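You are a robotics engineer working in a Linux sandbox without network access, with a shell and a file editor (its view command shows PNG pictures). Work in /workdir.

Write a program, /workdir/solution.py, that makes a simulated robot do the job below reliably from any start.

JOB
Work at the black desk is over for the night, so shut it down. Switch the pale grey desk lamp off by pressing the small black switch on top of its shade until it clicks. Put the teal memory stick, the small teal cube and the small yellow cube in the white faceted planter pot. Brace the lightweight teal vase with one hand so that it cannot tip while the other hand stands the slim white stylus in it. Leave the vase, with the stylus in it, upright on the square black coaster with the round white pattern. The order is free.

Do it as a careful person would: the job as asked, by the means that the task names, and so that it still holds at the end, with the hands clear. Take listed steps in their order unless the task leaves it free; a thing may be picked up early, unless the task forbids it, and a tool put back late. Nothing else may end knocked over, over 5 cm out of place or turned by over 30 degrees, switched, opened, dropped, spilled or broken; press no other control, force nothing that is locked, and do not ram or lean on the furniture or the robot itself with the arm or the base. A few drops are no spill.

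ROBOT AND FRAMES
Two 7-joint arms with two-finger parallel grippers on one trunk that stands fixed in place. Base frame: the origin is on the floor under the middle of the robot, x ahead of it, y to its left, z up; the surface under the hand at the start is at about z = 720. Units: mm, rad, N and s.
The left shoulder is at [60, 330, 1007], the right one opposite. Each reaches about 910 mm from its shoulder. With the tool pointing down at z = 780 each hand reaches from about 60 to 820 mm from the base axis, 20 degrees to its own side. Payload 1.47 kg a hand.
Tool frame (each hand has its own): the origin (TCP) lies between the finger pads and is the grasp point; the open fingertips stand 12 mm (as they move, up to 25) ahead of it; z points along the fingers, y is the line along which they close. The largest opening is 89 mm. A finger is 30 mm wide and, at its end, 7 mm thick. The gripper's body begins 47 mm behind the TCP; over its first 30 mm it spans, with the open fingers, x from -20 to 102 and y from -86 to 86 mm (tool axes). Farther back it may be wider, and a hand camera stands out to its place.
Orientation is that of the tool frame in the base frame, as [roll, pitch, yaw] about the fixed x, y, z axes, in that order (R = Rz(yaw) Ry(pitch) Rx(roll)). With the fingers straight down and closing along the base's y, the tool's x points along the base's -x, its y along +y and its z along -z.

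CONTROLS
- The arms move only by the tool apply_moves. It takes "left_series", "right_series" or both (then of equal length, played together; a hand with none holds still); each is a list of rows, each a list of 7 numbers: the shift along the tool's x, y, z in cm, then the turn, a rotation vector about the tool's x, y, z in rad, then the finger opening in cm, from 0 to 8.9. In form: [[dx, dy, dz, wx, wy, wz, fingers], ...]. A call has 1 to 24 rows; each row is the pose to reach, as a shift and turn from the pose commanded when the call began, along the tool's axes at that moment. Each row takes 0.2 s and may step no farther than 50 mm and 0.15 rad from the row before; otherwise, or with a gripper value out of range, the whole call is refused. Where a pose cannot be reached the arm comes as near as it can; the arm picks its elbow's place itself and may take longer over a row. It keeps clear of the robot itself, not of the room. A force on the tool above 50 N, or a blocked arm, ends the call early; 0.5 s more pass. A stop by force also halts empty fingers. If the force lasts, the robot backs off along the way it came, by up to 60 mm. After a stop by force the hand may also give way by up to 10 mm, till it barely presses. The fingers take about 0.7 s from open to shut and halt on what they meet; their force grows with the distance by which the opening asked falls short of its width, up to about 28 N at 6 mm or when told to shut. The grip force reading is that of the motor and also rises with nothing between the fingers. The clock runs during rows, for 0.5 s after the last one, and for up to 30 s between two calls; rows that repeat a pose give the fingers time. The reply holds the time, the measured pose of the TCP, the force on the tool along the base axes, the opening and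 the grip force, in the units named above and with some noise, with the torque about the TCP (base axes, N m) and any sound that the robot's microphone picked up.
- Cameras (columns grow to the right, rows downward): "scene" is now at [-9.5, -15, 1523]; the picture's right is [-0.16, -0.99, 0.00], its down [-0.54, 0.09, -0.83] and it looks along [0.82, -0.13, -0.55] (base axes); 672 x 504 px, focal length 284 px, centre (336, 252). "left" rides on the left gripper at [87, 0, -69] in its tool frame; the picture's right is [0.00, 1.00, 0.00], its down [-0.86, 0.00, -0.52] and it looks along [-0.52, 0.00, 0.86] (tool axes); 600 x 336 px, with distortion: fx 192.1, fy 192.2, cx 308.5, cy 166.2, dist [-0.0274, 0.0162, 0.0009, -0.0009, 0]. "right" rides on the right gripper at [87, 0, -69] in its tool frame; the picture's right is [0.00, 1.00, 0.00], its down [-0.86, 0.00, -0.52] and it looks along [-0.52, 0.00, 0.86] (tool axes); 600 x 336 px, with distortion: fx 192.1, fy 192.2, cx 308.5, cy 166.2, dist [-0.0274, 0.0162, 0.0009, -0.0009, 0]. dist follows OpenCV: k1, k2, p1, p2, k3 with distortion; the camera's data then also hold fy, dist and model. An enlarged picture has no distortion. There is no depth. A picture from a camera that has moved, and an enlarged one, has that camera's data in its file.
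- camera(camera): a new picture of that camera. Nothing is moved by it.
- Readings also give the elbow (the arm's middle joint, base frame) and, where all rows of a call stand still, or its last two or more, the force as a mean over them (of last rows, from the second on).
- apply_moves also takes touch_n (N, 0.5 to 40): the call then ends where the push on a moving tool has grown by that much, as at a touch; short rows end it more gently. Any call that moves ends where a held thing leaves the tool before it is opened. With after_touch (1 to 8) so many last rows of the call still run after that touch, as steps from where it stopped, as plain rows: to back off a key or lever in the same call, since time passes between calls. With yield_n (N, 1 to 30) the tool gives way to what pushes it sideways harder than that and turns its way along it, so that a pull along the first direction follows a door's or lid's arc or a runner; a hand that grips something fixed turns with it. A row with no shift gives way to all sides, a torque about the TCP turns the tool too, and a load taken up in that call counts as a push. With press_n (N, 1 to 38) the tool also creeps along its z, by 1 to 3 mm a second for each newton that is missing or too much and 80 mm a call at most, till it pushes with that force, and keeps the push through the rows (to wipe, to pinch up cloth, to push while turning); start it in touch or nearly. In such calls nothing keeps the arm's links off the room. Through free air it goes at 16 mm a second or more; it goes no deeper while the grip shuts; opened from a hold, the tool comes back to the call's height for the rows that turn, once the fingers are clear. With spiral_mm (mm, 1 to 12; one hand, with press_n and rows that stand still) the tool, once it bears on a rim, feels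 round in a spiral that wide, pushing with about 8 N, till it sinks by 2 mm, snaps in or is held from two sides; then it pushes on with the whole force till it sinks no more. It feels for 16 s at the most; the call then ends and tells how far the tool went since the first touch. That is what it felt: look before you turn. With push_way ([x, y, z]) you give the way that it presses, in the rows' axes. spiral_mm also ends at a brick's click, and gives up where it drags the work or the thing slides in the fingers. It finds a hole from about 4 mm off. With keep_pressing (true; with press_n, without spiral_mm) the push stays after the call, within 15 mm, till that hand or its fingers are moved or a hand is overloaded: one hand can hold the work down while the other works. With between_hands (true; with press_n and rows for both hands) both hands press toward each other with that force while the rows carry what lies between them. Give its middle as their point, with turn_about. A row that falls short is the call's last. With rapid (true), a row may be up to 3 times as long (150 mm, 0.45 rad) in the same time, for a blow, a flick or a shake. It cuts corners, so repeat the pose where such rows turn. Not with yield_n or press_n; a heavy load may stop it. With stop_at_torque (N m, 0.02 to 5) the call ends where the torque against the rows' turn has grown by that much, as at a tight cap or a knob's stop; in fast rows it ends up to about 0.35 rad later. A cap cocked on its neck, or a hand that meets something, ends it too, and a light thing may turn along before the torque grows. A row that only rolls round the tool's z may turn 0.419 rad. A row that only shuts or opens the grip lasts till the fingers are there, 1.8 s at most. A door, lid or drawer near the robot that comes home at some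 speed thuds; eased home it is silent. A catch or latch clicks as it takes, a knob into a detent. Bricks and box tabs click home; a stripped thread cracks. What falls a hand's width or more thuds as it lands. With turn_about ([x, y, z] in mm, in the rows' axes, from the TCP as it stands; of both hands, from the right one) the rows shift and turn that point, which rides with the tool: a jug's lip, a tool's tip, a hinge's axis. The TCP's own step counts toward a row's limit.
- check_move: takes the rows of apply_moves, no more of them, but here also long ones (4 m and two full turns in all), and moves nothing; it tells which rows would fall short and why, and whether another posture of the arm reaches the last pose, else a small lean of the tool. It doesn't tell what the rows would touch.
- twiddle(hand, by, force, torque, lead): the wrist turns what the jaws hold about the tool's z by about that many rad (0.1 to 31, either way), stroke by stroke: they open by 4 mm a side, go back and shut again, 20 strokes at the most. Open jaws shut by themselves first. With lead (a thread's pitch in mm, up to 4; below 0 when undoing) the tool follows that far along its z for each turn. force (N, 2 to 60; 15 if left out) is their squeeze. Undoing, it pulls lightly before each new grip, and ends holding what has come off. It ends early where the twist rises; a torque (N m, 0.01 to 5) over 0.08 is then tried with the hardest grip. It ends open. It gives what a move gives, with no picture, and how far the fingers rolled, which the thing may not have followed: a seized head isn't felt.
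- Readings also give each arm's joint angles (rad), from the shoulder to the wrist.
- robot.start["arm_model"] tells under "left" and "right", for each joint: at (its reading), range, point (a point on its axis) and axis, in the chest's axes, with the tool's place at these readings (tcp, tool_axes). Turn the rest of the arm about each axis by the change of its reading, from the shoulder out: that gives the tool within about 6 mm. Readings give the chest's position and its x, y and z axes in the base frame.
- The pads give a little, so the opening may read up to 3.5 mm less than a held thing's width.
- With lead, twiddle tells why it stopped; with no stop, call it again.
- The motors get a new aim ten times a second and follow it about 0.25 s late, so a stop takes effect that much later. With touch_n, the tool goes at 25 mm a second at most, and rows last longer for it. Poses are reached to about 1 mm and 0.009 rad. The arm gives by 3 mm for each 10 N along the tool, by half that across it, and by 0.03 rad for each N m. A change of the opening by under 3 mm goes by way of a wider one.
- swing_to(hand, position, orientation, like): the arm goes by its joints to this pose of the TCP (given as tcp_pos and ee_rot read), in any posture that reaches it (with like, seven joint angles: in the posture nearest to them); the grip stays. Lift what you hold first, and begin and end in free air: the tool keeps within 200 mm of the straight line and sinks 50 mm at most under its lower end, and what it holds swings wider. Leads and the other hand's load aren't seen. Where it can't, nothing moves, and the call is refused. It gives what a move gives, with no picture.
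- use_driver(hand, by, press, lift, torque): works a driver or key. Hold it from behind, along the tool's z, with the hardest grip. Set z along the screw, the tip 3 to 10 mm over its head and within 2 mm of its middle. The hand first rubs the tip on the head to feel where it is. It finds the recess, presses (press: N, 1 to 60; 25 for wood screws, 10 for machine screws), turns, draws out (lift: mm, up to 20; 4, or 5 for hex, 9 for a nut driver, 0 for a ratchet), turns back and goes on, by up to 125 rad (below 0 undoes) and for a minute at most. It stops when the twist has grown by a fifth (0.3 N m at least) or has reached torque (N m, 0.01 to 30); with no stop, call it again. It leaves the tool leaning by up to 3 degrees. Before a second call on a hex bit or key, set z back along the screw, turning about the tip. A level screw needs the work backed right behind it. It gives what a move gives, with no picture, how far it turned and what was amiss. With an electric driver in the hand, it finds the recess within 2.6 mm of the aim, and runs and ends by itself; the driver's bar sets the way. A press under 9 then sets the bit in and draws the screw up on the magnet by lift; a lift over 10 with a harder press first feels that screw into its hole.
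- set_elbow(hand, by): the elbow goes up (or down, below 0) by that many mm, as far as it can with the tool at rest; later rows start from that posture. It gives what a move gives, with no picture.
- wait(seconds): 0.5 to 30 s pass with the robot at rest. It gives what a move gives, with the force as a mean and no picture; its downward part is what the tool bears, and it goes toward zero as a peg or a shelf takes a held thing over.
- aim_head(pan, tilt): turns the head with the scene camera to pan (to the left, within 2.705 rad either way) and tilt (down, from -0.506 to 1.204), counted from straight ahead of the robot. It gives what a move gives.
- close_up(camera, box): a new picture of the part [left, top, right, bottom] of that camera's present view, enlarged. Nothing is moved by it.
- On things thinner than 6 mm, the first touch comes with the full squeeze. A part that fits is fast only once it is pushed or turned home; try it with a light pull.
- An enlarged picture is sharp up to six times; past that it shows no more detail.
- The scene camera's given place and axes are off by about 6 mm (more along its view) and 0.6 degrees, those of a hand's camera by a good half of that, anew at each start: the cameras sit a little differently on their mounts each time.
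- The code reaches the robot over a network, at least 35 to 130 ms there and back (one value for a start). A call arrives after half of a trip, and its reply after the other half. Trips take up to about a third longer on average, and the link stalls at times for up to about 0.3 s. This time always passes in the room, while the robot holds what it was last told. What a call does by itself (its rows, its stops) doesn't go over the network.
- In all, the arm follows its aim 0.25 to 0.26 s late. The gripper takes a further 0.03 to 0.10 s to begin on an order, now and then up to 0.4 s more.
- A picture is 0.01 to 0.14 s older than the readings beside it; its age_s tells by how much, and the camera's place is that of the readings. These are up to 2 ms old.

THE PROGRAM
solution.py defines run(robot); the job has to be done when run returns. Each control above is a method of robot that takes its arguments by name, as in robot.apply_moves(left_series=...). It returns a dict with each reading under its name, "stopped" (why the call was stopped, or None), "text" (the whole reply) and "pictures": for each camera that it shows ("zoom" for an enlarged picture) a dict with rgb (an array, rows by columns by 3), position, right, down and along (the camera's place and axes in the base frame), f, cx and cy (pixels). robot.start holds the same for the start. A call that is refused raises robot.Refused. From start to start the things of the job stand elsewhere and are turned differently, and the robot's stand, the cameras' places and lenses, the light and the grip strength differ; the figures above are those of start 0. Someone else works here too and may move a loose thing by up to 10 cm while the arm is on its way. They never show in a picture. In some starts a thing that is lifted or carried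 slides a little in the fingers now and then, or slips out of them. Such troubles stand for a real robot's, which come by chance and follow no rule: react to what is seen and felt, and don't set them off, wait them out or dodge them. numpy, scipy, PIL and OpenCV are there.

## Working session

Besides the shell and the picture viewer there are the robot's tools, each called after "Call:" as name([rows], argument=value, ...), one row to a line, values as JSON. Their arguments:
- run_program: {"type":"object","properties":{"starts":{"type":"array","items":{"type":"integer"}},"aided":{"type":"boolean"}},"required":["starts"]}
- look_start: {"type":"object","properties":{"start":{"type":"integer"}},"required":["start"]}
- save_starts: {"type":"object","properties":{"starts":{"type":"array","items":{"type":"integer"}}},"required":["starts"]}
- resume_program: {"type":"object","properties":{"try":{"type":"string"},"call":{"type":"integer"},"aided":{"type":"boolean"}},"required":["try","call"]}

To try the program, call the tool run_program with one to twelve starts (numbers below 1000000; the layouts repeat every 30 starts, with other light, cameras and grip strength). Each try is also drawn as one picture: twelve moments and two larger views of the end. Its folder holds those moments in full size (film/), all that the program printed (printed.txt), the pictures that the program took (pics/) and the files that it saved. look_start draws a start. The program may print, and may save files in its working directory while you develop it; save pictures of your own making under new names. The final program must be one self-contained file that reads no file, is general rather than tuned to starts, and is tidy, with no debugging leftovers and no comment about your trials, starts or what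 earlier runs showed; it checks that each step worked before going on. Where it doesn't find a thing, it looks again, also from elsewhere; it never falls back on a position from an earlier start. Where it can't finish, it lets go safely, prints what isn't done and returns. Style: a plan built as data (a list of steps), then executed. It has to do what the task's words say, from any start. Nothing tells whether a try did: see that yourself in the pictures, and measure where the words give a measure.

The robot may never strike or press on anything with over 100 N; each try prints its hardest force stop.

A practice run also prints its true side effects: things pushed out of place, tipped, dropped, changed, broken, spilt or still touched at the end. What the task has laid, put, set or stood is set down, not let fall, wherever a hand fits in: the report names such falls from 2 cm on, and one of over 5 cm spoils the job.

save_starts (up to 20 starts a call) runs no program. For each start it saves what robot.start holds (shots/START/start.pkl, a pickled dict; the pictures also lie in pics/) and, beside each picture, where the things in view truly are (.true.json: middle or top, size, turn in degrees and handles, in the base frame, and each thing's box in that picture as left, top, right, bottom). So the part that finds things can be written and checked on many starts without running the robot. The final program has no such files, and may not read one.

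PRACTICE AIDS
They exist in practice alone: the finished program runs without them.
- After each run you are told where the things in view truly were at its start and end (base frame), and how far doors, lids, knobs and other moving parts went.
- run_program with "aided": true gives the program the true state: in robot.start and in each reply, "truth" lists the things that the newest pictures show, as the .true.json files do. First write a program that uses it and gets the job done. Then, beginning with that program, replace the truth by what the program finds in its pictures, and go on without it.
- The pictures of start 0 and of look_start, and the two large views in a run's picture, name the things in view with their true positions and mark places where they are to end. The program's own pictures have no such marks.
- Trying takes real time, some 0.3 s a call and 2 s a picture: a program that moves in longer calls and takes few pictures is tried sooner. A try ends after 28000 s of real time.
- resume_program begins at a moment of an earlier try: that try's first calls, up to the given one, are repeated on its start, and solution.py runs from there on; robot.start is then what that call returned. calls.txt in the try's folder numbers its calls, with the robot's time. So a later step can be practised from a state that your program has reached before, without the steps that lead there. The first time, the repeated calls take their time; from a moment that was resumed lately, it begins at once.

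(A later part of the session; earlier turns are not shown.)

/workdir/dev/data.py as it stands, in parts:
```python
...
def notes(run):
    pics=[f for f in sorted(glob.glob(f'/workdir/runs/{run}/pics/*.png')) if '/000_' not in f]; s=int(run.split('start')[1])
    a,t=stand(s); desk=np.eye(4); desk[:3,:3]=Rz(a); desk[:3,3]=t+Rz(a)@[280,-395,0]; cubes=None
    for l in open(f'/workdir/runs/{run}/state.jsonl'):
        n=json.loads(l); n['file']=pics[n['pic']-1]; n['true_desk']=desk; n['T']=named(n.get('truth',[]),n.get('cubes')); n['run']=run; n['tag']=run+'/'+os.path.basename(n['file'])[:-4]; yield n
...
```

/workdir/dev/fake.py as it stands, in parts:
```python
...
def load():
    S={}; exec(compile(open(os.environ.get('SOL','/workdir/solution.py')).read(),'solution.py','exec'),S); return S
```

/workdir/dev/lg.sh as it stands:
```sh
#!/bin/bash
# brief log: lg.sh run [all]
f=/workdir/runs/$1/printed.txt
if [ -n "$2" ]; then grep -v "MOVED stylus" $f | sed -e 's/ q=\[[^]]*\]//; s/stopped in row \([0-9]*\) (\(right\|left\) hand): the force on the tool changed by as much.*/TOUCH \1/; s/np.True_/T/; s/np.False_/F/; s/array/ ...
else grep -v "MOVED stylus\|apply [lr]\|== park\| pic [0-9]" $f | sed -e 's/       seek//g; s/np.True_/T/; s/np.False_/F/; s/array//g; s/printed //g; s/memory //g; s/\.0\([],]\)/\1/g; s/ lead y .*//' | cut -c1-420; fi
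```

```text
truly, parts that move: laptop lid turns from 0 (shut) to 130 (open) degrees: 113 at the start, 113 to 113 on the way, 113 at the end; desk lamp head turns from -25 (shut) to 30 (open) degrees: 28 at the start, 28 to 28 on the way, 28 at the end; desk lamp switch slides from 0 (shut) to 2 (open) mm: -0 at the start, -0 to -0 on the way, -0 at the end; desk lamp arm turns from -40 (shut) to 10 (open) degrees: -25 at the start, -25.2 to -25 on the way, -25.2 at the end; filament printer print head slides from 0 (shut) to 200 (open) mm: 0.2 at the start, 0.2 to 0.2 on the way, 0.2 at the end; desk down button slides from 0 (shut) to 2 (open) mm: -0 at the start, -0 to -0 on the way, -0 at the end; desk up button slides from 0 (shut) to 2 (open) mm: -0 at the start, -0 to -0 on the way, -0 at the end; powered speaker volume dial turns from 0 (shut) to 210 (open) degrees: 0 at the start, 0 to 0 on the way, 0 at the end
.4, 2.4, 1.1, 1.2, -2.7]  
  [121] t=275.8 (0+4s) apply r3 [358.5, -114.6, 805.5] F=[0.2, 0.2, -1.1] w=81.4 q=[0.5, 0.3, -0.4, 2.4, 1.0, 1.2, -2.7]  
      MOVED stylus [357.0, -110.0, 807.0] -> [358.0, -110.0, 824.0]
  [122] t=276.8 (0+3s) apply r2 [374.8, -123.5, 806.0] F=[-0.3, 0.2, -1.6] w=81.4 q=[0.5, 0.3, -0.4, 2.4, 1.1, 1.2, -2.7]  
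      MOVED stylus [358.0, -110.0, 824.0] -> [374.0, -118.0, 825.0]
  [123] camera right pic 30
       seek planter 0.00       seek coaster 0.00    >> glance coaster NOT SEEN
  [124] close_up scene pic 31
       seek coaster 0.09  [125] t=279.0 (1+5s) apply r3 [403.7, -139.1, 807.4] F=[-0.7, -0.1, 0.3] w=81.4 q=[0.5, 0.2, -0.4, 2.5, 1.3, 1.1, -2.6]  
      MOVED stylus [374.0, -118.0, 825.0] -> [404.0, -134.0, 826.0]
  [126] t=280.3 (0+4s) apply r4 [448.5, -161.3, 808.8] F=[0.6, -1.0, -0.3] w=81.4 q=[0.5, 0.2, -0.4, 2.6, 1.6, 0.9, -2.6]  
      MOVED stylus [404.0, -134.0, 826.0] -> [451.0, -157.0, 827.0]
  [127] t=281.3 (0+2s) apply r2 [479.4, -177.3, 808.9] F=[0.8, 0.2, -0.7] w=81.4 q=[0.5, 0.2, -0.4, 2.6, 1.9, 0.8, -2.6]  
      MOVED stylus [451.0, -157.0, 827.0] -> [486.0, -176.0, 827.0]
  [128] t=284.1 (0+9s) apply r12 [480.5, -176.9, 792.5] F=[0.7, -0.2, -0.2] w=81.4 q=[0.5, 0.2, -0.4, 2.6, 1.9, 0.8, -2.7] stopped in row 11 (right hand): the force on the tool changed by as much as was asked; the commanded pose now  
      MOVED stylus [486.0, -176.0, 827.0] -> [478.0, -170.0, 811.0]
  [129] t=285.1 (0+4s) apply r1 [479.6, -177.4, 792.6] F=[0.06, -0.12, 0.39] w=88.9 q=[0.5, 0.2, -0.4, 2.6, 1.9, 0.8, -2.7]  
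  [130] t=287.7 (0+3s) apply r10 [451.1, -226.3, 855.2] F=[0.5, -0.7, 0.3] w=88.9 q=[0.4, -0.1, -0.4, 2.7, 1.6, 0.8, -2.5]  
== park left
== park right
  [131] t=288.9 (0+1s) apply r1 [451.3, -226.5, 855.2] F=[0.0, -0.3, -0.04] w=40.3 q=[0.4, -0.1, -0.4, 2.7, 1.6, 0.8, -2.5]  
  [132] t=296.2 (4+10s) apply r16 [331.0, -328.6, 1231.2] F=[-0.3, -0.3, 0.2] w=40.3 q=[0.6, -0.2, -0.8, 1.4, 0.3, 2.3, -2.4]  
  [133] close_up scene pic 32
       seek vase 0.82       seek planter 0.96       seek coaster 0.37       seek stylus 0.38       seek yellow cube 0.27       seek teal cube 0.32       seek memory stick 0.42    >> seek_covered_coaster True
    >> survey vase [485.0, -175.0] 0 err [4.0, -1.7] -0; planter [580.0, -346.0] 40 err [1.4, -2.0] 0; coaster [481.0, -174.0] 77 err [2.0, -1.4] -0 stowed ['memory stick', 'stylus', 'teal cube', 'yellow cube'] lead y [-0.0, -1.0, 1.0, -1.0, 2.0, 2.0, -1.0]
The desk is shut down.

start 89: the program ran to its end; ended at 251 s after 109 calls; force stops 0; side effects: none; picture: runs/013_start89/film.png
truly, at the start (base frame, mm): memory stick middle [495.0, -168.0, 724.0], turned -31.0 degrees; printed planter middle [517.0, -364.0, 752.0], turned -170.0 degrees; test cube middle [406.0, -226.0, 731.0], turned -8.0 degrees; test cube middle [496.0, -470.0, 731.0], turned -54.0 degrees; printed vase middle [368.0, -441.0, 780.0], turned 130.0 degrees; stylus middle [377.0, -344.0, 724.0], turned -135.0 degrees; coaster middle [650.0, -445.0, 722.0], turned -130.0 degrees; masking tape roll middle [219.0, -735.0, 1080.0], turned -135.0 degrees; nozzle box middle [158.0, -617.0, 1074.0], turned -131.0 degrees; filament printer power button middle [140.0, -890.0, 1089.0], slid to -0.0 (shut 0.0, open 2.0); filament printer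 heat button middle [101.0, -946.0, 1103.0], slid to -0.0 (shut 0.0, open 2.0); filament printer print head middle [399.0, -887.0, 1331.0], slid to 0.2 (shut 0.0, open 200.0); printed jug middle [-65.0, -854.0, 1165.0], turned -135.0 degrees; filament printer bed middle [283.0, -990.0, 1138.0], slid to 0.0 (shut -70.0, open 50.0); filament printer load button middle [73.0, -974.0, 1103.0], slid to -0.0 (shut 0.0, open 2.0); filament printer gantry arm middle [302.0, -1041.0, 1334.0], slid to -0.1 (shut -115.0, open 50.0)
truly, at the end (base frame, mm): memory stick middle [516.0, -367.0, 772.0], turned -80.0 degrees; printed planter middle [516.0, -366.0, 752.0], turned -169.0 degrees; test cube middle [517.0, -366.0, 735.0], turned -19.0 degrees; test cube middle [517.0, -365.0, 757.0], turned -90.0 degrees; printed vase middle [654.0, -444.0, 784.0], turned -172.0 degrees; stylus middle [658.0, -440.0, 811.0], turned -149.0 degrees; coaster middle [650.0, -445.0, 722.0], turned -130.0 degrees; nozzle box middle [158.0, -617.0, 1074.0], turned -131.0 degrees; masking tape roll middle [219.0, -735.0, 1080.0], turned -135.0 degrees
truly, parts that move: filament printer power button slides from 0 (shut) to 2 (open) mm: -0 at the start, -0 to -0 on the way, -0 at the end; filament printer heat button slides from 0 (shut) to 2 (open) mm: -0 at the start, -0 to -0 on the way, -0 at the end; filament printer print head slides from 0 (shut) to 200 (open) mm: 0.2 at the start, 0.2 to 0.2 on the way, 0.2 at the end; filament printer bed slides from -70 (shut) to 50 (open) mm: 0 at the start, 0 to 0 on the way, 0 at the end; filament printer load button slides from 0 (shut) to 2 (open) mm: -0 at the start, -0 to -0 on the way, -0 at the end; filament printer gantry arm slides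 from -115 (shut) to 50 (open) mm: -0.1 at the start, -0.1 to -0.1 on the way, -0.1 at the end; desk lamp head turns from -25 (shut) to 30 (open) degrees: 28 at the start, 28 to 28.6 on the way, 28.6 at the end; desk lamp arm turns from -40 (shut) to 10 (open) degrees: -25 at the start, -25 to -24.3 on the way, -24.3 at the end
7] w=81.1 q=[1.5, 1.0, -1.1, 2.5, -0.2, 0.8, 2.2]  
  [98] t=229.8 (0+5s) apply r3 [371.0, -437.3, 805.3] F=[1.0, -0.2, -1.3] w=81.1 q=[1.6, 0.9, -1.2, 2.5, -0.2, 0.8, 2.2]  
      MOVED stylus [371.0, -439.0, 807.0] -> [370.0, -439.0, 824.0]
  [99] t=231.4 (0+6s) apply r5 [475.6, -471.8, 803.8] F=[-0.6, -0.4, 0.4] w=81.1 q=[1.4, 1.1, -1.2, 2.5, -0.4, 0.3, 2.1]  
      MOVED stylus [370.0, -439.0, 824.0] -> [483.0, -476.0, 823.0]
  [100] t=232.8 (0+5s) apply r4 [546.0, -462.9, 808.1] F=[0.0, -1.0, -0.7] w=81.1 q=[1.3, 1.3, -1.3, 2.5, -0.5, -0.0, 2.1]  
      MOVED stylus [483.0, -476.0, 823.0] -> [550.0, -460.0, 827.0]
  [101] camera right pic 24
       seek planter 0.12       seek coaster 0.55    >> glance coaster [653.0, -444.0] 48 err [3.0, 1.4] -0
  [102] t=235.7 (1+9s) apply r4 [615.8, -450.3, 807.5] F=[-0.2, 0.5, -0.9] w=81.1 q=[1.2, 1.4, -1.3, 2.3, -0.5, -0.3, 2.0]  
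      MOVED stylus [550.0, -460.0, 827.0] -> [624.0, -452.0, 827.0]
  [103] t=236.8 (0+6s) apply r2 [650.6, -441.7, 809.5] F=[-0.1, 0.2, -0.8] w=81.1 q=[1.1, 1.5, -1.4, 2.3, -0.5, -0.5, 2.0]  
      MOVED stylus [624.0, -452.0, 827.0] -> [656.0, -439.0, 829.0]
  [104] t=239.8 (0+19s) apply r13 [651.5, -442.1, 791.9] F=[0.5, 0.1, 0.6] w=81.1 q=[1.1, 1.6, -1.3, 2.2, -0.5, -0.5, 2.0] stopped in row 12 (right hand): the force on the tool changed by as much as was asked; the commanded pose now  
      MOVED stylus [656.0, -439.0, 829.0] -> [659.0, -440.0, 811.0]
  [105] t=240.8 (0+8s) apply r1 [651.5, -442.1, 792.0] F=[0.06, -0.42, 0.3] w=88.8 q=[1.1, 1.6, -1.3, 2.2, -0.5, -0.5, 2.0]  
  [106] t=243.4 (0+20s) apply r10 [600.8, -401.9, 842.8] F=[0.0, -0.1, 0.0] w=88.8 q=[1.4, 1.4, -1.4, 2.5, -0.5, -0.4, 2.0]  
== park left
== park right
  [107] t=244.7 (0+5s) apply r1 [601.1, -401.4, 842.7] F=[-0.16, 0.44, 0.17] w=40.4 q=[1.4, 1.4, -1.4, 2.5, -0.5, -0.4, 2.0]  
  [108] t=250.7 (1+12s) apply r22 [328.0, -328.8, 1228.0] F=[0.2, 0.0, -0.2] w=40.4 q=[0.9, -0.7, -0.4, 1.7, -0.3, 2.0, 2.2]  
  [109] close_up scene pic 25
       seek vase 0.82       seek planter 0.97       seek coaster 0.35       seek stylus 0.02       seek yellow cube 0.34       seek teal cube 0.44       seek memory stick 0.42    >> seek_covered_coaster True
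    >> survey vase [659.0, -444.0] 0 err [5.2, -0.1] 0; planter [519.0, -363.0] -1 err [2.8, 2.8] 0; coaster [653.0, -444.0] 48 err [3.0, 1.4] -0 stowed ['memory stick', 'stylus', 'teal cube', 'yellow cube'] lead y [2.0, 13.0, 17.0, 13.0, 10.0, 8.0, 2.0]
The desk is shut down.

start 74: the program ran to its end; ended at 267 s after 121 calls; force stops 0; side effects: none; picture: runs/013_start74/film.png
truly, at the start (base frame, mm): memory stick middle [405.0, -336.0, 724.0], turned -171.0 degrees; printed planter middle [578.0, -301.0, 752.0], turned -167.0 degrees; test cube middle [432.0, -247.0, 731.0], turned -88.0 degrees; test cube middle [314.0, -96.0, 731.0], turned 65.0 degrees; printed vase middle [471.0, -443.0, 780.0], turned -14.0 degrees; stylus middle [344.0, -490.0, 724.0], turned -67.0 degrees; coaster middle [640.0, -410.0, 722.0], turned -90.0 degrees
truly, at the end (base frame, mm): memory stick middle [579.0, -301.0, 772.0], turned 40.0 degrees; printed planter middle [577.0, -301.0, 752.0], turned -167.0 degrees; test cube middle [578.0, -293.0, 735.0], turned 91.0 degrees; test cube middle [577.0, -302.0, 757.0], turned 49.0 degrees; printed vase middle [640.0, -413.0, 784.0], turned -13.0 degrees; stylus middle [644.0, -417.0, 811.0], turned 126.0 degrees; coaster middle [640.0, -410.0, 722.0], turned -90.0 degrees
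truly, parts that move: desk lamp head turns from -25 (shut) to 30 (open) degrees: 28 at the start, 28 to 28 on the way, 28 at the end; desk lamp switch slides from 0 (shut) to 2 (open) mm: -0 at the start, -0 to -0 on the way, -0 at the end; filament printer print head slides from 0 (shut) to 200 (open) mm: 0.2 at the start, 0.2 to 0.2 on the way, 0.2 at the end; desk lamp arm turns from -40 (shut) to 10 (open) degrees: -25 at the start, -25 to -25 on the way, -25 at the end; desk down button slides from 0 (shut) to 2 (open) mm: -0 at the start, -0 to -0 on the way, -0 at the end; desk up button slides from 0 (shut) to 2 (open) mm: -0 at the start, -0 to -0 on the way, -0 at the end; laptop power button slides from 0 (shut) to 2 (open) mm: -0 at the start, -0 to -0 on the way, -0 at the end; powered speaker volume dial turns from 0 (shut) to 210 (open) degrees: 0 at the start, 0 to 0 on the way, 0 at the end
] F=[-0.4, -0.3, 1.0] w=89.0 q=[1.0, -1.4, -2.0, 2.6, -0.4, 0.2, -1.6]  
  [109] t=246.4 (0+6s) apply r1 [470.8, -444.6, 786.2] F=[0.06, 0.27, 0.26] w=81.4 q=[1.0, -1.4, -2.0, 2.6, -0.4, 0.2, -1.6]  
  [110] t=247.7 (0+6s) apply r3 [471.4, -444.6, 806.4] F=[-0.7, 1.7, 0.5] w=81.4 q=[1.0, -1.3, -2.0, 2.6, -0.4, 0.2, -1.5]  
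      MOVED stylus [471.0, -441.0, 807.0] -> [472.0, -441.0, 827.0]
  [111] t=248.9 (0+4s) apply r3 [535.7, -434.0, 806.8] F=[0.0, -0.8, -0.6] w=81.4 q=[1.2, -1.4, -2.0, 2.5, -0.4, 0.1, -1.4]  
      MOVED stylus [472.0, -441.0, 827.0] -> [543.0, -431.0, 828.0]
  [112] camera right pic 27
       seek planter 0.21       seek coaster 0.03    >> glance coaster NOT SEEN
  [113] close_up scene pic 28
       seek coaster 0.91  [114] t=252.2 (1+4s) apply r3 [576.6, -422.9, 807.2] F=[0.1, 0.0, -1.3] w=81.4 q=[1.4, -1.4, -2.0, 2.4, -0.4, 0.1, -1.4]  
      MOVED stylus [543.0, -431.0, 827.0] -> [582.0, -418.0, 828.0]
  [115] t=253.6 (0+3s) apply r3 [639.7, -413.6, 809.8] F=[0.2, -0.6, -0.4] w=81.4 q=[1.6, -1.4, -1.9, 2.2, -0.3, 0.1, -1.4]  
      MOVED stylus [582.0, -418.0, 828.0] -> [646.0, -415.0, 830.0]
  [116] t=256.9 (0+12s) apply r13 [639.7, -413.7, 790.2] F=[0.4, -0.9, 0.5] w=81.4 q=[1.6, -1.4, -2.0, 2.2, -0.3, 0.1, -1.4] stopped in row 13 (right hand): the force on the tool changed by as much as was asked; the commanded pose now  
      MOVED stylus [646.0, -415.0, 830.0] -> [644.0, -417.0, 811.0]
  [117] t=257.9 (0+4s) apply r1 [639.7, -413.7, 790.1] F=[-0.01, -0.15, 0.01] w=88.7 q=[1.6, -1.4, -2.0, 2.2, -0.3, 0.1, -1.4]  
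  [118] t=260.6 (0+5s) apply r10 [590.0, -453.1, 840.0] F=[-0.1, -0.5, -0.9] w=88.7 q=[1.4, -1.4, -1.9, 2.3, -0.3, 0.2, -1.4]  
== park left
== park right
  [119] t=261.8 (0+4s) apply r1 [590.1, -453.1, 839.9] F=[-0.03, -0.07, -0.15] w=40.5 q=[1.4, -1.4, -1.9, 2.3, -0.3, 0.2, -1.4]  
  [120] t=266.5 (1+8s) apply r15 [331.9, -334.2, 1229.3] F=[0.5, -0.7, 0.6] w=39.9 q=[1.2, -1.0, -0.8, 1.8, -0.1, 1.9, -1.2]  
  [121] close_up scene pic 29
       seek vase 0.90       seek planter 0.94       seek coaster 0.19       seek stylus 0.47       seek yellow cube 0.37       seek teal cube 0.31       seek memory stick 0.52    >> seek_covered_coaster True
    >> survey vase [645.0, -416.0] 0 err [5.3, -3.4] 0; planter [579.0, -302.0] -1 err [1.6, -0.7] -0; coaster [642.0, -412.0] -0 err [1.8, -1.6] -0 stowed ['memory stick', 'stylus', 'teal cube', 'yellow cube'] lead y [0.0, -2.0, -2.0, 3.0, 13.0, 11.0, 7.0]
The desk is shut down.

start 63: the program ran to its end; ended at 843 s after 345 calls; force stops 0; side effects: none; picture: runs/013_start63/film.png
truly, at the start (base frame, mm): memory stick middle [346.0, -4.0, 724.0], turned -132.0 degrees; printed planter middle [696.0, -102.0, 752.0], turned 93.0 degrees; test cube middle [379.0, -99.0, 731.0], turned -30.0 degrees; test cube middle [438.0, -146.0, 731.0], turned -144.0 degrees; printed vase middle [497.0, -325.0, 780.0], turned -170.0 degrees; stylus middle [321.0, -220.0, 724.0], turned 81.0 degrees; coaster middle [624.0, -224.0, 722.0], turned 162.0 degrees; nozzle box middle [398.0, -575.0, 1074.0], turned -86.0 degrees; masking tape roll middle [525.0, -615.0, 1080.0], turned -90.0 degrees
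truly, at the end (base frame, mm): printed planter middle [696.0, -102.0, 752.0], turned 93.0 degrees; test cube middle [715.0, -96.0, 757.0], turned -160.0 degrees; printed vase middle [636.0, -238.0, 784.0], turned 124.0 degrees; stylus middle [636.0, -238.0, 811.0], turned -50.0 degrees; coaster middle [624.0, -224.0, 722.0], turned 162.0 degrees; nozzle box middle [398.0, -575.0, 1074.0], turned -86.0 degrees; masking tape roll middle [525.0, -615.0, 1080.0], turned -90.0 degrees; desk up button middle [276.0, -264.0, 688.0], slid to -0.0 (shut 0.0, open 2.0); desk down button middle [276.0, -242.0, 688.0], slid to -0.0 (shut 0.0, open 2.0)
truly, parts that move: desk lamp head turns from -25 (shut) to 30 (open) degrees: 28 at the start, 28 to 28 on the way, 28 at the end; filament printer print head slides from 0 (shut) to 200 (open) mm: 0.2 at the start, 0.2 to 0.2 on the way, 0.2 at the end; desk lamp switch slides from 0 (shut) to 2 (open) mm: -0 at the start, -0 to -0 on the way, -0 at the end; desk lamp arm turns from -40 (shut) to 10 (open) degrees: -25 at the start, -26 to -25 on the way, -26 at the end; desk down button slides from 0 (shut) to 2 (open) mm: -0 at the start, -0 to -0 on the way, -0 at the end; desk up button slides from 0 (shut) to 2 (open) mm: -0 at the start, -0 to -0 on the way, -0 at the end; powered speaker volume dial turns from 0 (shut) to 210 (open) degrees: 0 at the start, 0 to 0 on the way, 0 at the end; game console power button slides from 0 (shut) to 2 (open) mm: -0 at the start, -0 to -0 on the way, -0 at the end
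) apply r1 [636.9, -237.4, 806.4] F=[0.6, 0.7, -0.3] w=83.5 q=[0.8, 0.9, -0.3, 2.2, 0.9, -0.9, 0.0]  
  [337] t=820.2 (0+4s) apply r1 [635.0, -238.5, 806.9] F=[-0.1, -0.9, -0.9] w=83.5 q=[0.8, 0.9, -0.3, 2.2, 0.9, -0.9, 0.0]  
  [338] t=821.0 (0+3s) apply r1 [634.9, -237.1, 809.6] F=[-0.3, 0.1, -0.8] w=83.5 q=[0.8, 0.9, -0.3, 2.2, 0.9, -0.9, 0.0]  
      MOVED stylus [636.0, -245.0, 830.0] -> [636.0, -244.0, 833.0]
  [339] t=824.5 (0+15s) apply r13 [634.2, -236.5, 787.6] F=[1.0, -0.6, -0.6] w=83.5 q=[0.8, 0.9, -0.3, 2.1, 0.9, -0.9, 0.1] stopped in row 13 (right hand): the force on the tool changed by as much as was asked; the commanded pose now  
      MOVED stylus [636.0, -244.0, 833.0] -> [636.0, -243.0, 811.0]
  [340] t=825.5 (0+7s) apply r1 [634.5, -237.8, 787.6] F=[0.25, -0.01, 0.22] w=88.7 q=[0.8, 0.9, -0.3, 2.1, 0.9, -0.9, 0.1]  
      MOVED stylus [636.0, -243.0, 811.0] -> [636.0, -235.0, 811.0]
  [341] t=828.2 (0+8s) apply r10 [574.2, -215.7, 838.0] F=[1.1, -0.5, -0.2] w=88.7 q=[0.9, 0.7, -0.3, 2.4, 1.1, -1.0, -0.0]  
      MOVED stylus [636.0, -235.0, 811.0] -> [636.0, -238.0, 811.0]
== park left
== park right
  [342] t=829.5 (0+4s) apply r1 [574.4, -215.7, 837.9] F=[0.14, 0.11, -0.24] w=39.7 q=[0.9, 0.7, -0.3, 2.3, 1.1, -1.0, -0.0]  
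  [343] t=835.8 (1+12s) apply r23 [329.0, -328.0, 1049.9] F=[0.5, 0.7, -0.4] w=39.7 q=[0.8, -0.8, -0.3, 2.5, 2.5, -1.0, 0.8]  
  [344] close_up scene pic 84
       seek vase 0.89       seek planter 0.97       seek coaster 0.77       seek stylus 0.32       seek yellow cube 0.23       seek teal cube 0.44       seek memory stick 0.43    >> survey vase [654.0, -254.0] 0 err [18.2, -16.0] -0 BAD; planter [711.0, -114.0] 4 err [14.5, -11.7] 0 BAD; coaster [638.0, -239.0] 73 err [14.2, -14.6] -0 BAD stowed ['memory stick', 'stylus', 'teal cube', 'yellow cube'] lead y [-7.0, -6.0, -7.0, -7.0, -3.0, -3.0, -6.0]
Setback: the vase does not stand on the middle of the coaster.
== recover
== park left
== park right
  [345] close_up scene pic 85
       seek vase 0.88       seek planter 0.97       seek coaster 0.78       seek stylus 0.29       seek yellow cube 0.23       seek teal cube 0.43       seek memory stick 0.43    >> survey vase [654.0, -254.0] 0 err [17.9, -15.8] -0 BAD; planter [711.0, -114.0] 4 err [14.7, -11.7] -0 BAD; coaster [638.0, -239.0] 73 err [14.2, -14.9] -0 BAD stowed ['memory stick', 'stylus', 'teal cube', 'yellow cube'] lead y [-7.0, -6.0, -6.0, -7.0, -3.0, 1.0, -6.0]
Not done: leave the vase on the coaster.

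start 65: the program ran to its end; ended at 327 s after 142 calls; force stops 0; side effects: none; picture: runs/013_start65/film.png
truly, at the start (base frame, mm): memory stick middle [358.0, -89.0, 724.0], turned 39.0 degrees; printed planter middle [557.0, -100.0, 752.0], turned -37.0 degrees; test cube middle [307.0, -151.0, 731.0], turned 168.0 degrees; test cube middle [313.0, -211.0, 731.0], turned -51.0 degrees; printed vase middle [457.0, -283.0, 780.0], turned 31.0 degrees; stylus middle [502.0, -211.0, 724.0], turned -180.0 degrees; coaster middle [640.0, -210.0, 722.0], turned -90.0 degrees; nozzle box middle [398.0, -575.0, 1074.0], turned -86.0 degrees; masking tape roll middle [525.0, -615.0, 1080.0], turned -90.0 degrees
truly, at the end (base frame, mm): memory stick middle [554.0, -97.0, 750.0], turned 140.0 degrees; printed planter middle [558.0, -99.0, 752.0], turned -37.0 degrees; test cube middle [560.0, -84.0, 735.0], turned -9.0 degrees; printed vase middle [643.0, -213.0, 784.0], turned -28.0 degrees; stylus middle [642.0, -219.0, 811.0], turned -111.0 degrees; coaster middle [640.0, -210.0, 722.0], turned -90.0 degrees; masking tape roll middle [525.0, -615.0, 1080.0], turned -90.0 degrees; mouse middle [462.0, 211.0, 745.0], turned -104.0 degrees; snack wrapper middle [410.0, 470.0, 723.0]; magnet clip middle [612.0, 262.0, 818.0], turned -102.0 degrees; desk up button middle [276.0, -264.0, 688.0], slid to -0.0 (shut 0.0, open 2.0); desk down button middle [276.0, -242.0, 688.0], slid to -0.0 (shut 0.0, open 2.0); laptop middle [653.0, 156.0, 949.0], turned -102.0 degrees; mouse pad middle [450.0, 163.0, 721.0], turned -101.0 degrees; magnet clip middle [574.0, 83.0, 818.0], turned -102.0 degrees
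truly, parts that move: desk lamp head turns from -25 (shut) to 30 (open) degrees: 28 at the start, 28 to 28.6 on the way, 28.6 at the end; filament printer print head slides from 0 (shut) to 200 (open) mm: 0.2 at the start, 0.2 to 0.2 on the way, 0.2 at the end; desk lamp switch slides from 0 (shut) to 2 (open) mm: -0 at the start, -0 to -0 on the way, -0 at the end; desk lamp arm turns from -40 (shut) to 10 (open) degrees: -25 at the start, -25 to -24.6 on the way, -24.6 at the end; desk down button slides from 0 (shut) to 2 (open) mm: -0 at the start, -0 to -0 on the way, -0 at the end; desk up button slides from 0 (shut) to 2 (open) mm: -0 at the start, -0 to -0 on the way, -0 at the end; powered speaker volume dial turns from 0 (shut) to 210 (open) degrees: 0 at the start, 0 to 0 on the way, 0 at the end; game console power button slides from 0 (shut) to 2 (open) mm: -0 at the start, -0 to -0 on the way, -0 at the end
0.5, 2.4, 1.1, 1.2, -2.8]  
  [130] t=308.2 (0+5s) apply r3 [338.5, -113.9, 805.5] F=[-0.7, -0.4, -0.8] w=82.5 q=[0.7, 0.3, -0.5, 2.5, 1.1, 1.2, -2.7]  
      MOVED stylus [335.0, -118.0, 807.0] -> [335.0, -117.0, 824.0]
  [131] t=310.2 (0+7s) apply r6 [448.0, -171.3, 805.7] F=[0.2, -0.4, -0.9] w=82.5 q=[0.5, 0.3, -0.6, 2.4, 1.3, 1.2, -2.6]  
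      MOVED stylus [335.0, -117.0, 824.0] -> [447.0, -173.0, 825.0]
  [132] t=311.6 (0+5s) apply r4 [521.1, -206.4, 805.5] F=[-0.4, 0.5, -0.9] w=82.5 q=[0.5, 0.4, -0.6, 2.4, 1.6, 1.1, -2.5]  
      MOVED stylus [447.0, -173.0, 825.0] -> [522.0, -209.0, 825.0]
  [133] camera right pic 28
       seek planter 0.00       seek coaster 0.00    >> glance coaster NOT SEEN
  [134] close_up scene pic 29
       seek coaster 0.70  [135] t=314.3 (1+6s) apply r4 [597.9, -214.1, 808.3] F=[0.4, 0.4, -0.8] w=82.5 q=[0.6, 0.4, -0.5, 2.2, 1.9, 0.8, -2.4]  
      MOVED stylus [522.0, -208.0, 825.0] -> [598.0, -217.0, 827.0]
  [136] t=315.3 (0+2s) apply r2 [640.2, -215.8, 810.3] F=[0.1, -1.2, -0.3] w=82.5 q=[0.6, 0.5, -0.5, 2.1, 2.1, 0.7, -2.4]  
      MOVED stylus [598.0, -217.0, 827.0] -> [642.0, -219.0, 829.0]
  [137] t=318.2 (0+10s) apply r13 [640.9, -214.7, 792.0] F=[0.1, 0.3, 0.2] w=82.5 q=[0.6, 0.6, -0.5, 2.1, 2.1, 0.8, -2.4] stopped in row 11 (right hand): the force on the tool changed by as much as was asked; the commanded pose now  
      MOVED stylus [642.0, -219.0, 829.0] -> [642.0, -218.0, 811.0]
  [138] t=319.2 (0+4s) apply r1 [640.8, -214.6, 791.9] F=[-0.08, 0.12, -0.05] w=88.8 q=[0.6, 0.6, -0.5, 2.1, 2.1, 0.8, -2.4]  
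  [139] t=321.9 (0+4s) apply r10 [597.3, -250.3, 855.5] F=[-0.7, 0.0, -0.5] w=88.8 q=[0.6, 0.3, -0.6, 2.3, 1.9, 0.7, -2.3]  
== park left
== park right
  [140] t=323.1 (0+1s) apply r1 [597.4, -250.4, 855.5] F=[-0.22, 0.05, -0.01] w=39.9 q=[0.6, 0.3, -0.6, 2.3, 1.9, 0.7, -2.3]  
  [141] t=326.7 (1+7s) apply r10 [330.4, -329.8, 1052.2] F=[-0.8, 0.7, -0.2] w=39.9 q=[0.4, -0.6, 0.0, 2.4, 2.6, -1.0, -2.1]  
  [142] close_up scene pic 30
       seek vase 0.90       seek planter 0.98       seek coaster 0.39       seek stylus 0.50       seek yellow cube 0.30       seek teal cube 0.33       seek memory stick 0.44    >> seek_covered_coaster True
    >> survey vase [649.0, -217.0] 0 err [6.5, -3.6] 0; planter [559.0, -103.0] 26 err [1.3, -4.3] -0; coaster [642.0, -213.0] 0 err [2.2, -3.4] -0 stowed ['memory stick', 'stylus', 'teal cube', 'yellow cube'] lead y [-1.0, 5.0, 7.0, 5.0, 6.0, 2.0, -2.0]
The desk is shut down.

start 64: the program ran to its end; ended at 264 s after 124 calls; force stops 0; side effects: none; picture: runs/013_start64/film.png
truly, at the start (base frame, mm): memory stick middle [314.0, -79.0, 724.0], turned -63.0 degrees; printed planter middle [563.0, -40.0, 752.0], turned -78.0 degrees; test cube middle [311.0, 88.0, 731.0], turned -170.0 degrees; test cube middle [599.0, 47.0, 731.0], turned -21.0 degrees; printed vase middle [467.0, -217.0, 780.0], turned -17.0 degrees; stylus middle [412.0, -65.0, 724.0], turned 92.0 degrees; coaster middle [672.0, 3.0, 722.0], turned 175.0 degrees; nozzle box middle [398.0, -475.0, 1074.0], turned -86.0 degrees; masking tape roll middle [525.0, -515.0, 1080.0], turned -90.0 degrees; laptop middle [653.0, 256.0, 949.0], turned -102.0 degrees
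truly, at the end (base frame, mm): memory stick middle [566.0, -41.0, 772.0], turned -60.0 degrees; printed planter middle [564.0, -40.0, 752.0], turned -79.0 degrees; test cube middle [564.0, -46.0, 757.0], turned -12.0 degrees; printed vase middle [676.0, 0.0, 784.0], turned 83.0 degrees; stylus middle [682.0, 0.0, 811.0], turned 172.0 degrees; coaster middle [672.0, 3.0, 722.0], turned 175.0 degrees; nozzle box middle [398.0, -475.0, 1074.0], turned -86.0 degrees; masking tape roll middle [525.0, -515.0, 1080.0], turned -90.0 degrees; mouse middle [462.0, 311.0, 745.0], turned -104.0 degrees; laptop middle [653.0, 256.0, 949.0], turned -102.0 degrees; mouse pad middle [450.0, 263.0, 721.0], turned -101.0 degrees; magnet clip middle [612.0, 362.0, 818.0], turned -102.0 degrees; magnet clip middle [574.0, 183.0, 818.0], turned -102.0 degrees; snack wrapper middle [410.0, 570.0, 723.0]; laptop stand middle [673.0, 252.0, 869.0], turned -102.0 degrees; laptop lid middle [758.0, 234.0, 1131.0], turned to 113.0 degrees (shut 0.0, open 130.0)
truly, parts that move: desk lamp head turns from -25 (shut) to 30 (open) degrees: 28 at the start, 28 to 28 on the way, 28 at the end; filament printer print head slides from 0 (shut) to 200 (open) mm: 0.2 at the start, 0.2 to 0.2 on the way, 0.2 at the end; desk lamp arm turns from -40 (shut) to 10 (open) degrees: -25 at the start, -25.1 to -25 on the way, -25.1 at the end; desk lamp switch slides from 0 (shut) to 2 (open) mm: -0 at the start, -0 to -0 on the way, -0 at the end; desk down button slides from 0 (shut) to 2 (open) mm: -0 at the start, -0 to -0 on the way, -0 at the end; desk up button slides from 0 (shut) to 2 (open) mm: -0 at the start, -0 to -0 on the way, -0 at the end; powered speaker volume dial turns from 0 (shut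) to 210 (open) degrees: 0 at the start, 0 to 0 on the way, 0 at the end; game console power button slides from 0 (shut) to 2 (open) mm: -0 at the start, -0 to -0 on the way, -0 at the end
111] t=237.4 (0+3s) apply r4 [334.9, -14.0, 787.6] F=[-0.8, -1.3, 0.0] w=88.7 q=[1.1, 0.7, 0.0, 1.7, -0.5, 1.6, 2.7]  
  [112] t=238.8 (0+7s) apply r1 [334.7, -14.0, 788.5] F=[-0.17, -0.2, 0.38] w=82.9 q=[1.1, 0.7, 0.0, 1.7, -0.5, 1.6, 2.7]  
  [113] t=240.0 (0+5s) apply r3 [334.9, -14.1, 804.5] F=[-0.2, -0.3, -1.1] w=82.9 q=[1.1, 0.7, -0.0, 1.7, -0.5, 1.6, 2.7]  
      MOVED stylus [337.0, -14.0, 807.0] -> [337.0, -14.0, 823.0]
  [114] t=242.7 (0+10s) apply r10 [517.9, -135.2, 806.6] F=[-0.5, 1.0, -1.5] w=82.9 q=[0.9, 0.4, -0.2, 2.2, -1.2, 0.9, 2.5]  
      MOVED stylus [337.0, -14.0, 823.0] -> [525.0, -139.0, 825.0]
  [115] t=245.2 (0+11s) apply r10 [652.8, -146.3, 806.8] F=[-0.3, 0.5, -0.8] w=82.9 q=[0.6, 0.5, -0.3, 2.0, -2.2, 0.3, 2.6]  
      MOVED stylus [525.0, -139.0, 825.0] -> [657.0, -140.0, 825.0]
  [116] camera right pic 26
       seek planter 0.06       seek coaster 0.01    >> glance coaster NOT SEEN
  [117] close_up scene pic 27
       seek coaster 0.93  [118] t=249.7 (2+11s) apply r7 [674.2, -3.8, 812.1] F=[0.0, -0.3, -1.3] w=82.9 q=[0.4, 0.7, 0.0, 1.6, -2.6, 0.2, 2.6]  
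      MOVED stylus [656.0, -140.0, 826.0] -> [680.0, 1.0, 831.0]
  [119] t=252.7 (0+17s) apply r14 [674.2, -0.8, 792.3] F=[0.4, -0.2, -0.6] w=82.9 q=[0.4, 0.8, 0.1, 1.6, -2.6, 0.2, 2.6] stopped in row 12 (right hand): the force on the tool changed by as much as was asked; the commanded pose now  
      MOVED stylus [680.0, 1.0, 831.0] -> [682.0, 0.0, 811.0]
  [120] t=253.7 (0+7s) apply r1 [674.2, -0.8, 792.2] F=[0.03, 0.12, 0.32] w=88.9 q=[0.4, 0.8, 0.1, 1.6, -2.6, 0.2, 2.6]  
  [121] t=256.4 (0+19s) apply r10 [620.3, -20.6, 854.7] F=[0.6, -1.6, 0.2] w=88.9 q=[0.4, 0.5, 0.1, 1.9, -2.5, 0.2, 2.5]  
== park left
== park right
  [122] t=257.7 (0+5s) apply r1 [620.4, -20.5, 856.0] F=[-0.05, -0.08, 0.09] w=40.3 q=[0.4, 0.5, 0.1, 1.9, -2.5, 0.2, 2.5]  
  [123] t=263.5 (1+12s) apply r21 [328.7, -330.6, 1228.6] F=[0.2, 0.5, 0.2] w=40.3 q=[0.6, -0.4, -0.1, 1.7, -0.6, 2.1, 2.1]  
  [124] close_up scene pic 28
       seek vase 0.89       seek planter 0.98       seek coaster 0.19       seek stylus -0.01       seek yellow cube 0.20       seek teal cube 0.43       seek memory stick 0.40    >> seek_covered_coaster True
    >> survey vase [684.0, -3.0] 0 err [8.3, -3.5] -0; planter [566.0, -46.0] 36 err [2.3, -5.9] 0; coaster [677.0, -1.0] 86 err [4.9, -4.3] 0 stowed ['memory stick', 'stylus', 'teal cube', 'yellow cube'] lead y [-1.0, 5.0, 10.0, 10.0, 12.0, 9.0, 3.0]
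The desk is shut down.
```

```bash
cd /workdir; cat >> dev/p_log.py <<'E'
import builtins as _b, io as _io
def print(*a,**k):
    s=_io.StringIO(); _b.print(*a,**k,file=s); s=s.getvalue()
    if 'FAKE' in globals() or s.startswith(('Setback','Not done','The desk')): _b.print(s[:4000 if 'FAKE' in globals() else 130].rstrip('\n'))
    if 'FAKE' not in globals(): open('log.txt','a').write(s)
E
sed -i "s/S={}; exec(compile(open(os.environ/S={'FAKE':1}; exec(compile(open(os.environ/" dev/fake.py; sed -i 's|^f=/workdir/runs/$1/printed.txt|f=/workdir/runs/$1/log.txt; [ -f $f ] \|\| f=/workdir/runs/$1/printed.txt|' dev/lg.sh
for r in runs/013*; do echo $r; grep -h "Setback\|align_desk" $r/printed.txt | sed -e "s/array//g; s/'handles.*//; s/{'name': 'desk lamp switch', //" | cut -c1-170 | uniq -c; done
```

```text
runs/013_start62
      1     >> align_desk (([ 700.1, -196.9, 1421.8]), ([ 230.7, -347. ,    0. ]), ([-5.7,  0.8,  0. ]), ['centre': [701.0, -197.0, 1421.0], 
      3 Setback: the stylus is not where it was.
runs/013_start63
      1     >> align_desk (([ 750. , -248.4, 1422.4]), ([ 281.2, -400.2,    0. ]), ([  5. , -12.6,   0. ]), ['centre': [751.0, -247.0, 1421.0], 
      3 Setback: the stylus is not where it was.
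      9 Setback: the vase does not stand on the middle of the coaster.
runs/013_start64
      1     >> align_desk (([ 751.1, -147.5, 1423.8]), ([ 283. , -301.2,    0. ]), ([-12.3,  -7.4,   0. ]), ['centre': [751.0, -147.0, 1421.0], 
      1 Setback: the right hand has no room to take the yellow cube.
runs/013_start65
      1     >> align_desk (([ 751.9, -246.6, 1421.9]), ([ 282.8, -397.4,    0. ]), ([-12.3,  -9.6,   0. ]), ['centre': [751.0, -247.0, 1421.0], 
      1 Setback: the stylus is not where it was.
runs/013_start68
      1     >> align_desk (([ 750.6, -196.9, 1421.8]), ([ 279.2, -340.3,    0. ]), ([-13.1,   2.5,   0. ]), ['centre': [751.0, -197.0, 1421.0], 
      9 Setback: the stylus is not where it was.
runs/013_start74
      1     >> align_desk (([ 751.1, -447.8, 1423.5]), ([ 280.3, -593.1,    0. ]), ([ 0.5, 12.2,  0. ]), ['centre': [751.0, -447.0, 1421.0], 
      1 Setback: the right hand did not arrive: stopped in row 3 (right hand): the held thing left the tool; the commanded pose is now the measured one.
runs/013_start77
      1     >> align_desk (([ 750.3, -147.4, 1423.8]), ([ 280.6, -296.3,    0. ]), ([-7.3,  2.3,  0. ]), ['centre': [751.0, -147.0, 1421.0], 
      3 Setback: the memory stick is not where it was.
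      1 Setback: the vase slides in the fingers.
      1 Setback: the stylus is not to be seen in the vase.
runs/013_start78
      1     >> align_desk (([ 701. , -197.9, 1422.7]), ([ 231.6, -347.7,    0. ]), ([ 4.6, -3.8,  0. ]), ['centre': [701.0, -197.0, 1421.0], 
runs/013_start80
      1     >> align_desk (([ 700.3, -197.5, 1420.8]), ([ 230.9, -347.3,    0. ]), ([-7.1, -6.1,  0. ]), ['centre': [701.0, -197.0, 1421.0], 
runs/013_start83
      1     >> align_desk (([ 699.9, -146.4, 1421.7]), ([ 230.2, -295.3,    0. ]), ([10.1, -8.5,  0. ]), ['centre': [701.0, -147.0, 1421.0], 
runs/013_start86
      1     >> align_desk (([ 701.2, -246.7, 1420.7]), ([ 231.5, -395.6,    0. ]), ([-3.3, -9.3,  0. ]), ['centre': [701.0, -247.0, 1421.0], 
      2 Setback: the yellow cube is not where it was.
runs/013_start89
      1     >> align_desk (([ 639. , -633.8, 1422.2]), ([ 203.1, -404. ,    0. ]), ([3.1, 2. , 0. ]), ['centre': [640.0, -635.0, 1421.0], 
```

```bash
cd /workdir && for r in 62 63 65 68 77 86; do echo "--- $r"; grep -h -B1 "NOT SEEN" runs/013_start$r/printed.txt | grep -v "^--" | paste - - | grep -v "glance coaster" | sed 's/  */ /g; s/lead y.*//; s/seek //g' | cut -c1-150; done
```

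```text
--- 62
 [74] camera right pic 20	 vase 0.64 planter 0.22 stylus 0.58 >> glance stylus NOT SEEN 
 [94] camera right pic 23	 vase 0.25 planter 0.20 stylus 0.58 >> glance stylus NOT SEEN 
 [100] camera right pic 25	 vase 0.29 planter 0.18 stylus 0.61 >> glance stylus NOT SEEN 
--- 63
 [82] camera right pic 22	 vase 0.07 planter 0.08 stylus 0.68 >> glance stylus NOT SEEN 
 [88] camera right pic 24	 vase 0.21 planter 0.05 stylus 0.70 >> glance stylus NOT SEEN 
 [94] camera right pic 26	 vase 0.05 planter 0.08 stylus 0.68 >> glance stylus NOT SEEN 
--- 65
 [77] camera right pic 20	 vase 0.22 planter 0.90 stylus 0.42 >> glance stylus NOT SEEN 
--- 68
 [64] camera right pic 19	 vase 0.60 planter 0.68 stylus 0.65 >> glance stylus NOT SEEN 
 [84] camera right pic 22	 vase 0.23 planter 0.68 stylus 0.65 >> glance stylus NOT SEEN 
 [90] camera right pic 24	 vase 0.45 planter 0.70 stylus 0.63 >> glance stylus NOT SEEN 
 [127] camera right pic 30	 vase 0.30 planter 0.68 stylus 0.70 >> glance stylus NOT SEEN 
 [133] camera right pic 32	 vase 0.30 planter 0.69 stylus 0.67 >> glance stylus NOT SEEN 
 [139] camera right pic 34	 vase 0.34 planter 0.66 stylus 0.67 >> glance stylus NOT SEEN 
 [176] camera right pic 40	 vase 0.46 planter 0.66 stylus 0.68 >> glance stylus NOT SEEN 
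 [182] camera right pic 42	 vase 0.46 planter 0.68 stylus 0.67 >> glance stylus NOT SEEN 
 [188] camera right pic 44	 vase 0.44 planter 0.66 stylus 0.70 >> glance stylus NOT SEEN 
--- 77
 [50] camera right pic 16	 vase 0.24 planter 0.79 memory stick 0.32 >> glance memory stick NOT SEEN 
 [56] camera right pic 18	 vase 0.23 planter 0.79 memory stick 0.26 >> glance memory stick NOT SEEN 
 [62] camera right pic 20	 vase 0.26 planter 0.79 memory stick 0.22 >> glance memory stick NOT SEEN 
--- 86
 [36] camera right pic 13	 vase 0.13 planter 0.13 yellow cube 0.45 >> glance yellow cube NOT SEEN 
 [44] camera right pic 16	 vase 0.16 planter 0.11 yellow cube 0.41 >> glance yellow cube NOT SEEN 
```

```bash
cd /workdir && python3 - <<'E'
import cv2,numpy as np,glob
L=[(62,74),(63,82),(65,77),(68,64),(77,50),(86,36)]
ims=[]
for s,c in L:
    f=glob.glob(f'runs/013_start{s}/pics/{c:03d}_*.png'); im=cv2.imread(f[0]); cv2.putText(im,f'{s} {c}',(3,14),0,.5,(0,255,255)); ims.append(im)
cv2.imwrite('/tmp/m.png',np.vstack([np.hstack(ims[k:k+2]) for k in range(0,6,2)]))
E
```

```text
Traceback (most recent call last):
  File "<stdin>", line 5, in <module>
IndexError: list index out of range
```

View /tmp/m.png

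```text
The path /tmp/m.png does not exist. Please provide a valid path.
```

```bash
cd /workdir && ls runs/013_start62/pics | sed -n 20,28p | tr '\n' ' '; cat > dev/pics.py <<'E'
"montage of program pictures: pics.py out run:picnumber ..."
import cv2,numpy as np,glob,sys
ims=[]
for a in sys.argv[2:]:
    r,c=a.split(':'); r=sorted(glob.glob(f'/workdir/runs/*_start{r}' if r.isdigit() else '/workdir/runs/'+r))[-1]
    f=[f for f in sorted(glob.glob(r+'/pics/*.png')) if '/000_' not in f][int(c)-1]; im=cv2.imread(f)
    im=cv2.copyMakeBorder(cv2.resize(im,(448,336)),0,0,0,152,0) if im.shape[0]>336 else im
    cv2.putText(im,a,(3,14),0,.5,(0,255,255)); ims.append(im)
if len(ims)%2: ims.append(ims[0]*0)
cv2.imwrite(sys.argv[1],np.vstack([np.hstack(ims[k:k+2]) for k in range(0,len(ims),2)]))
E
python3 dev/pics.py /tmp/m.png 62:20 63:22 65:20 68:19 77:16 86:13
```

```text
016_right.png 022_right.json 022_right.png 025_zoom.json 025_zoom.png 028_right.json 028_right.png 036_right.json 036_right.png 
```

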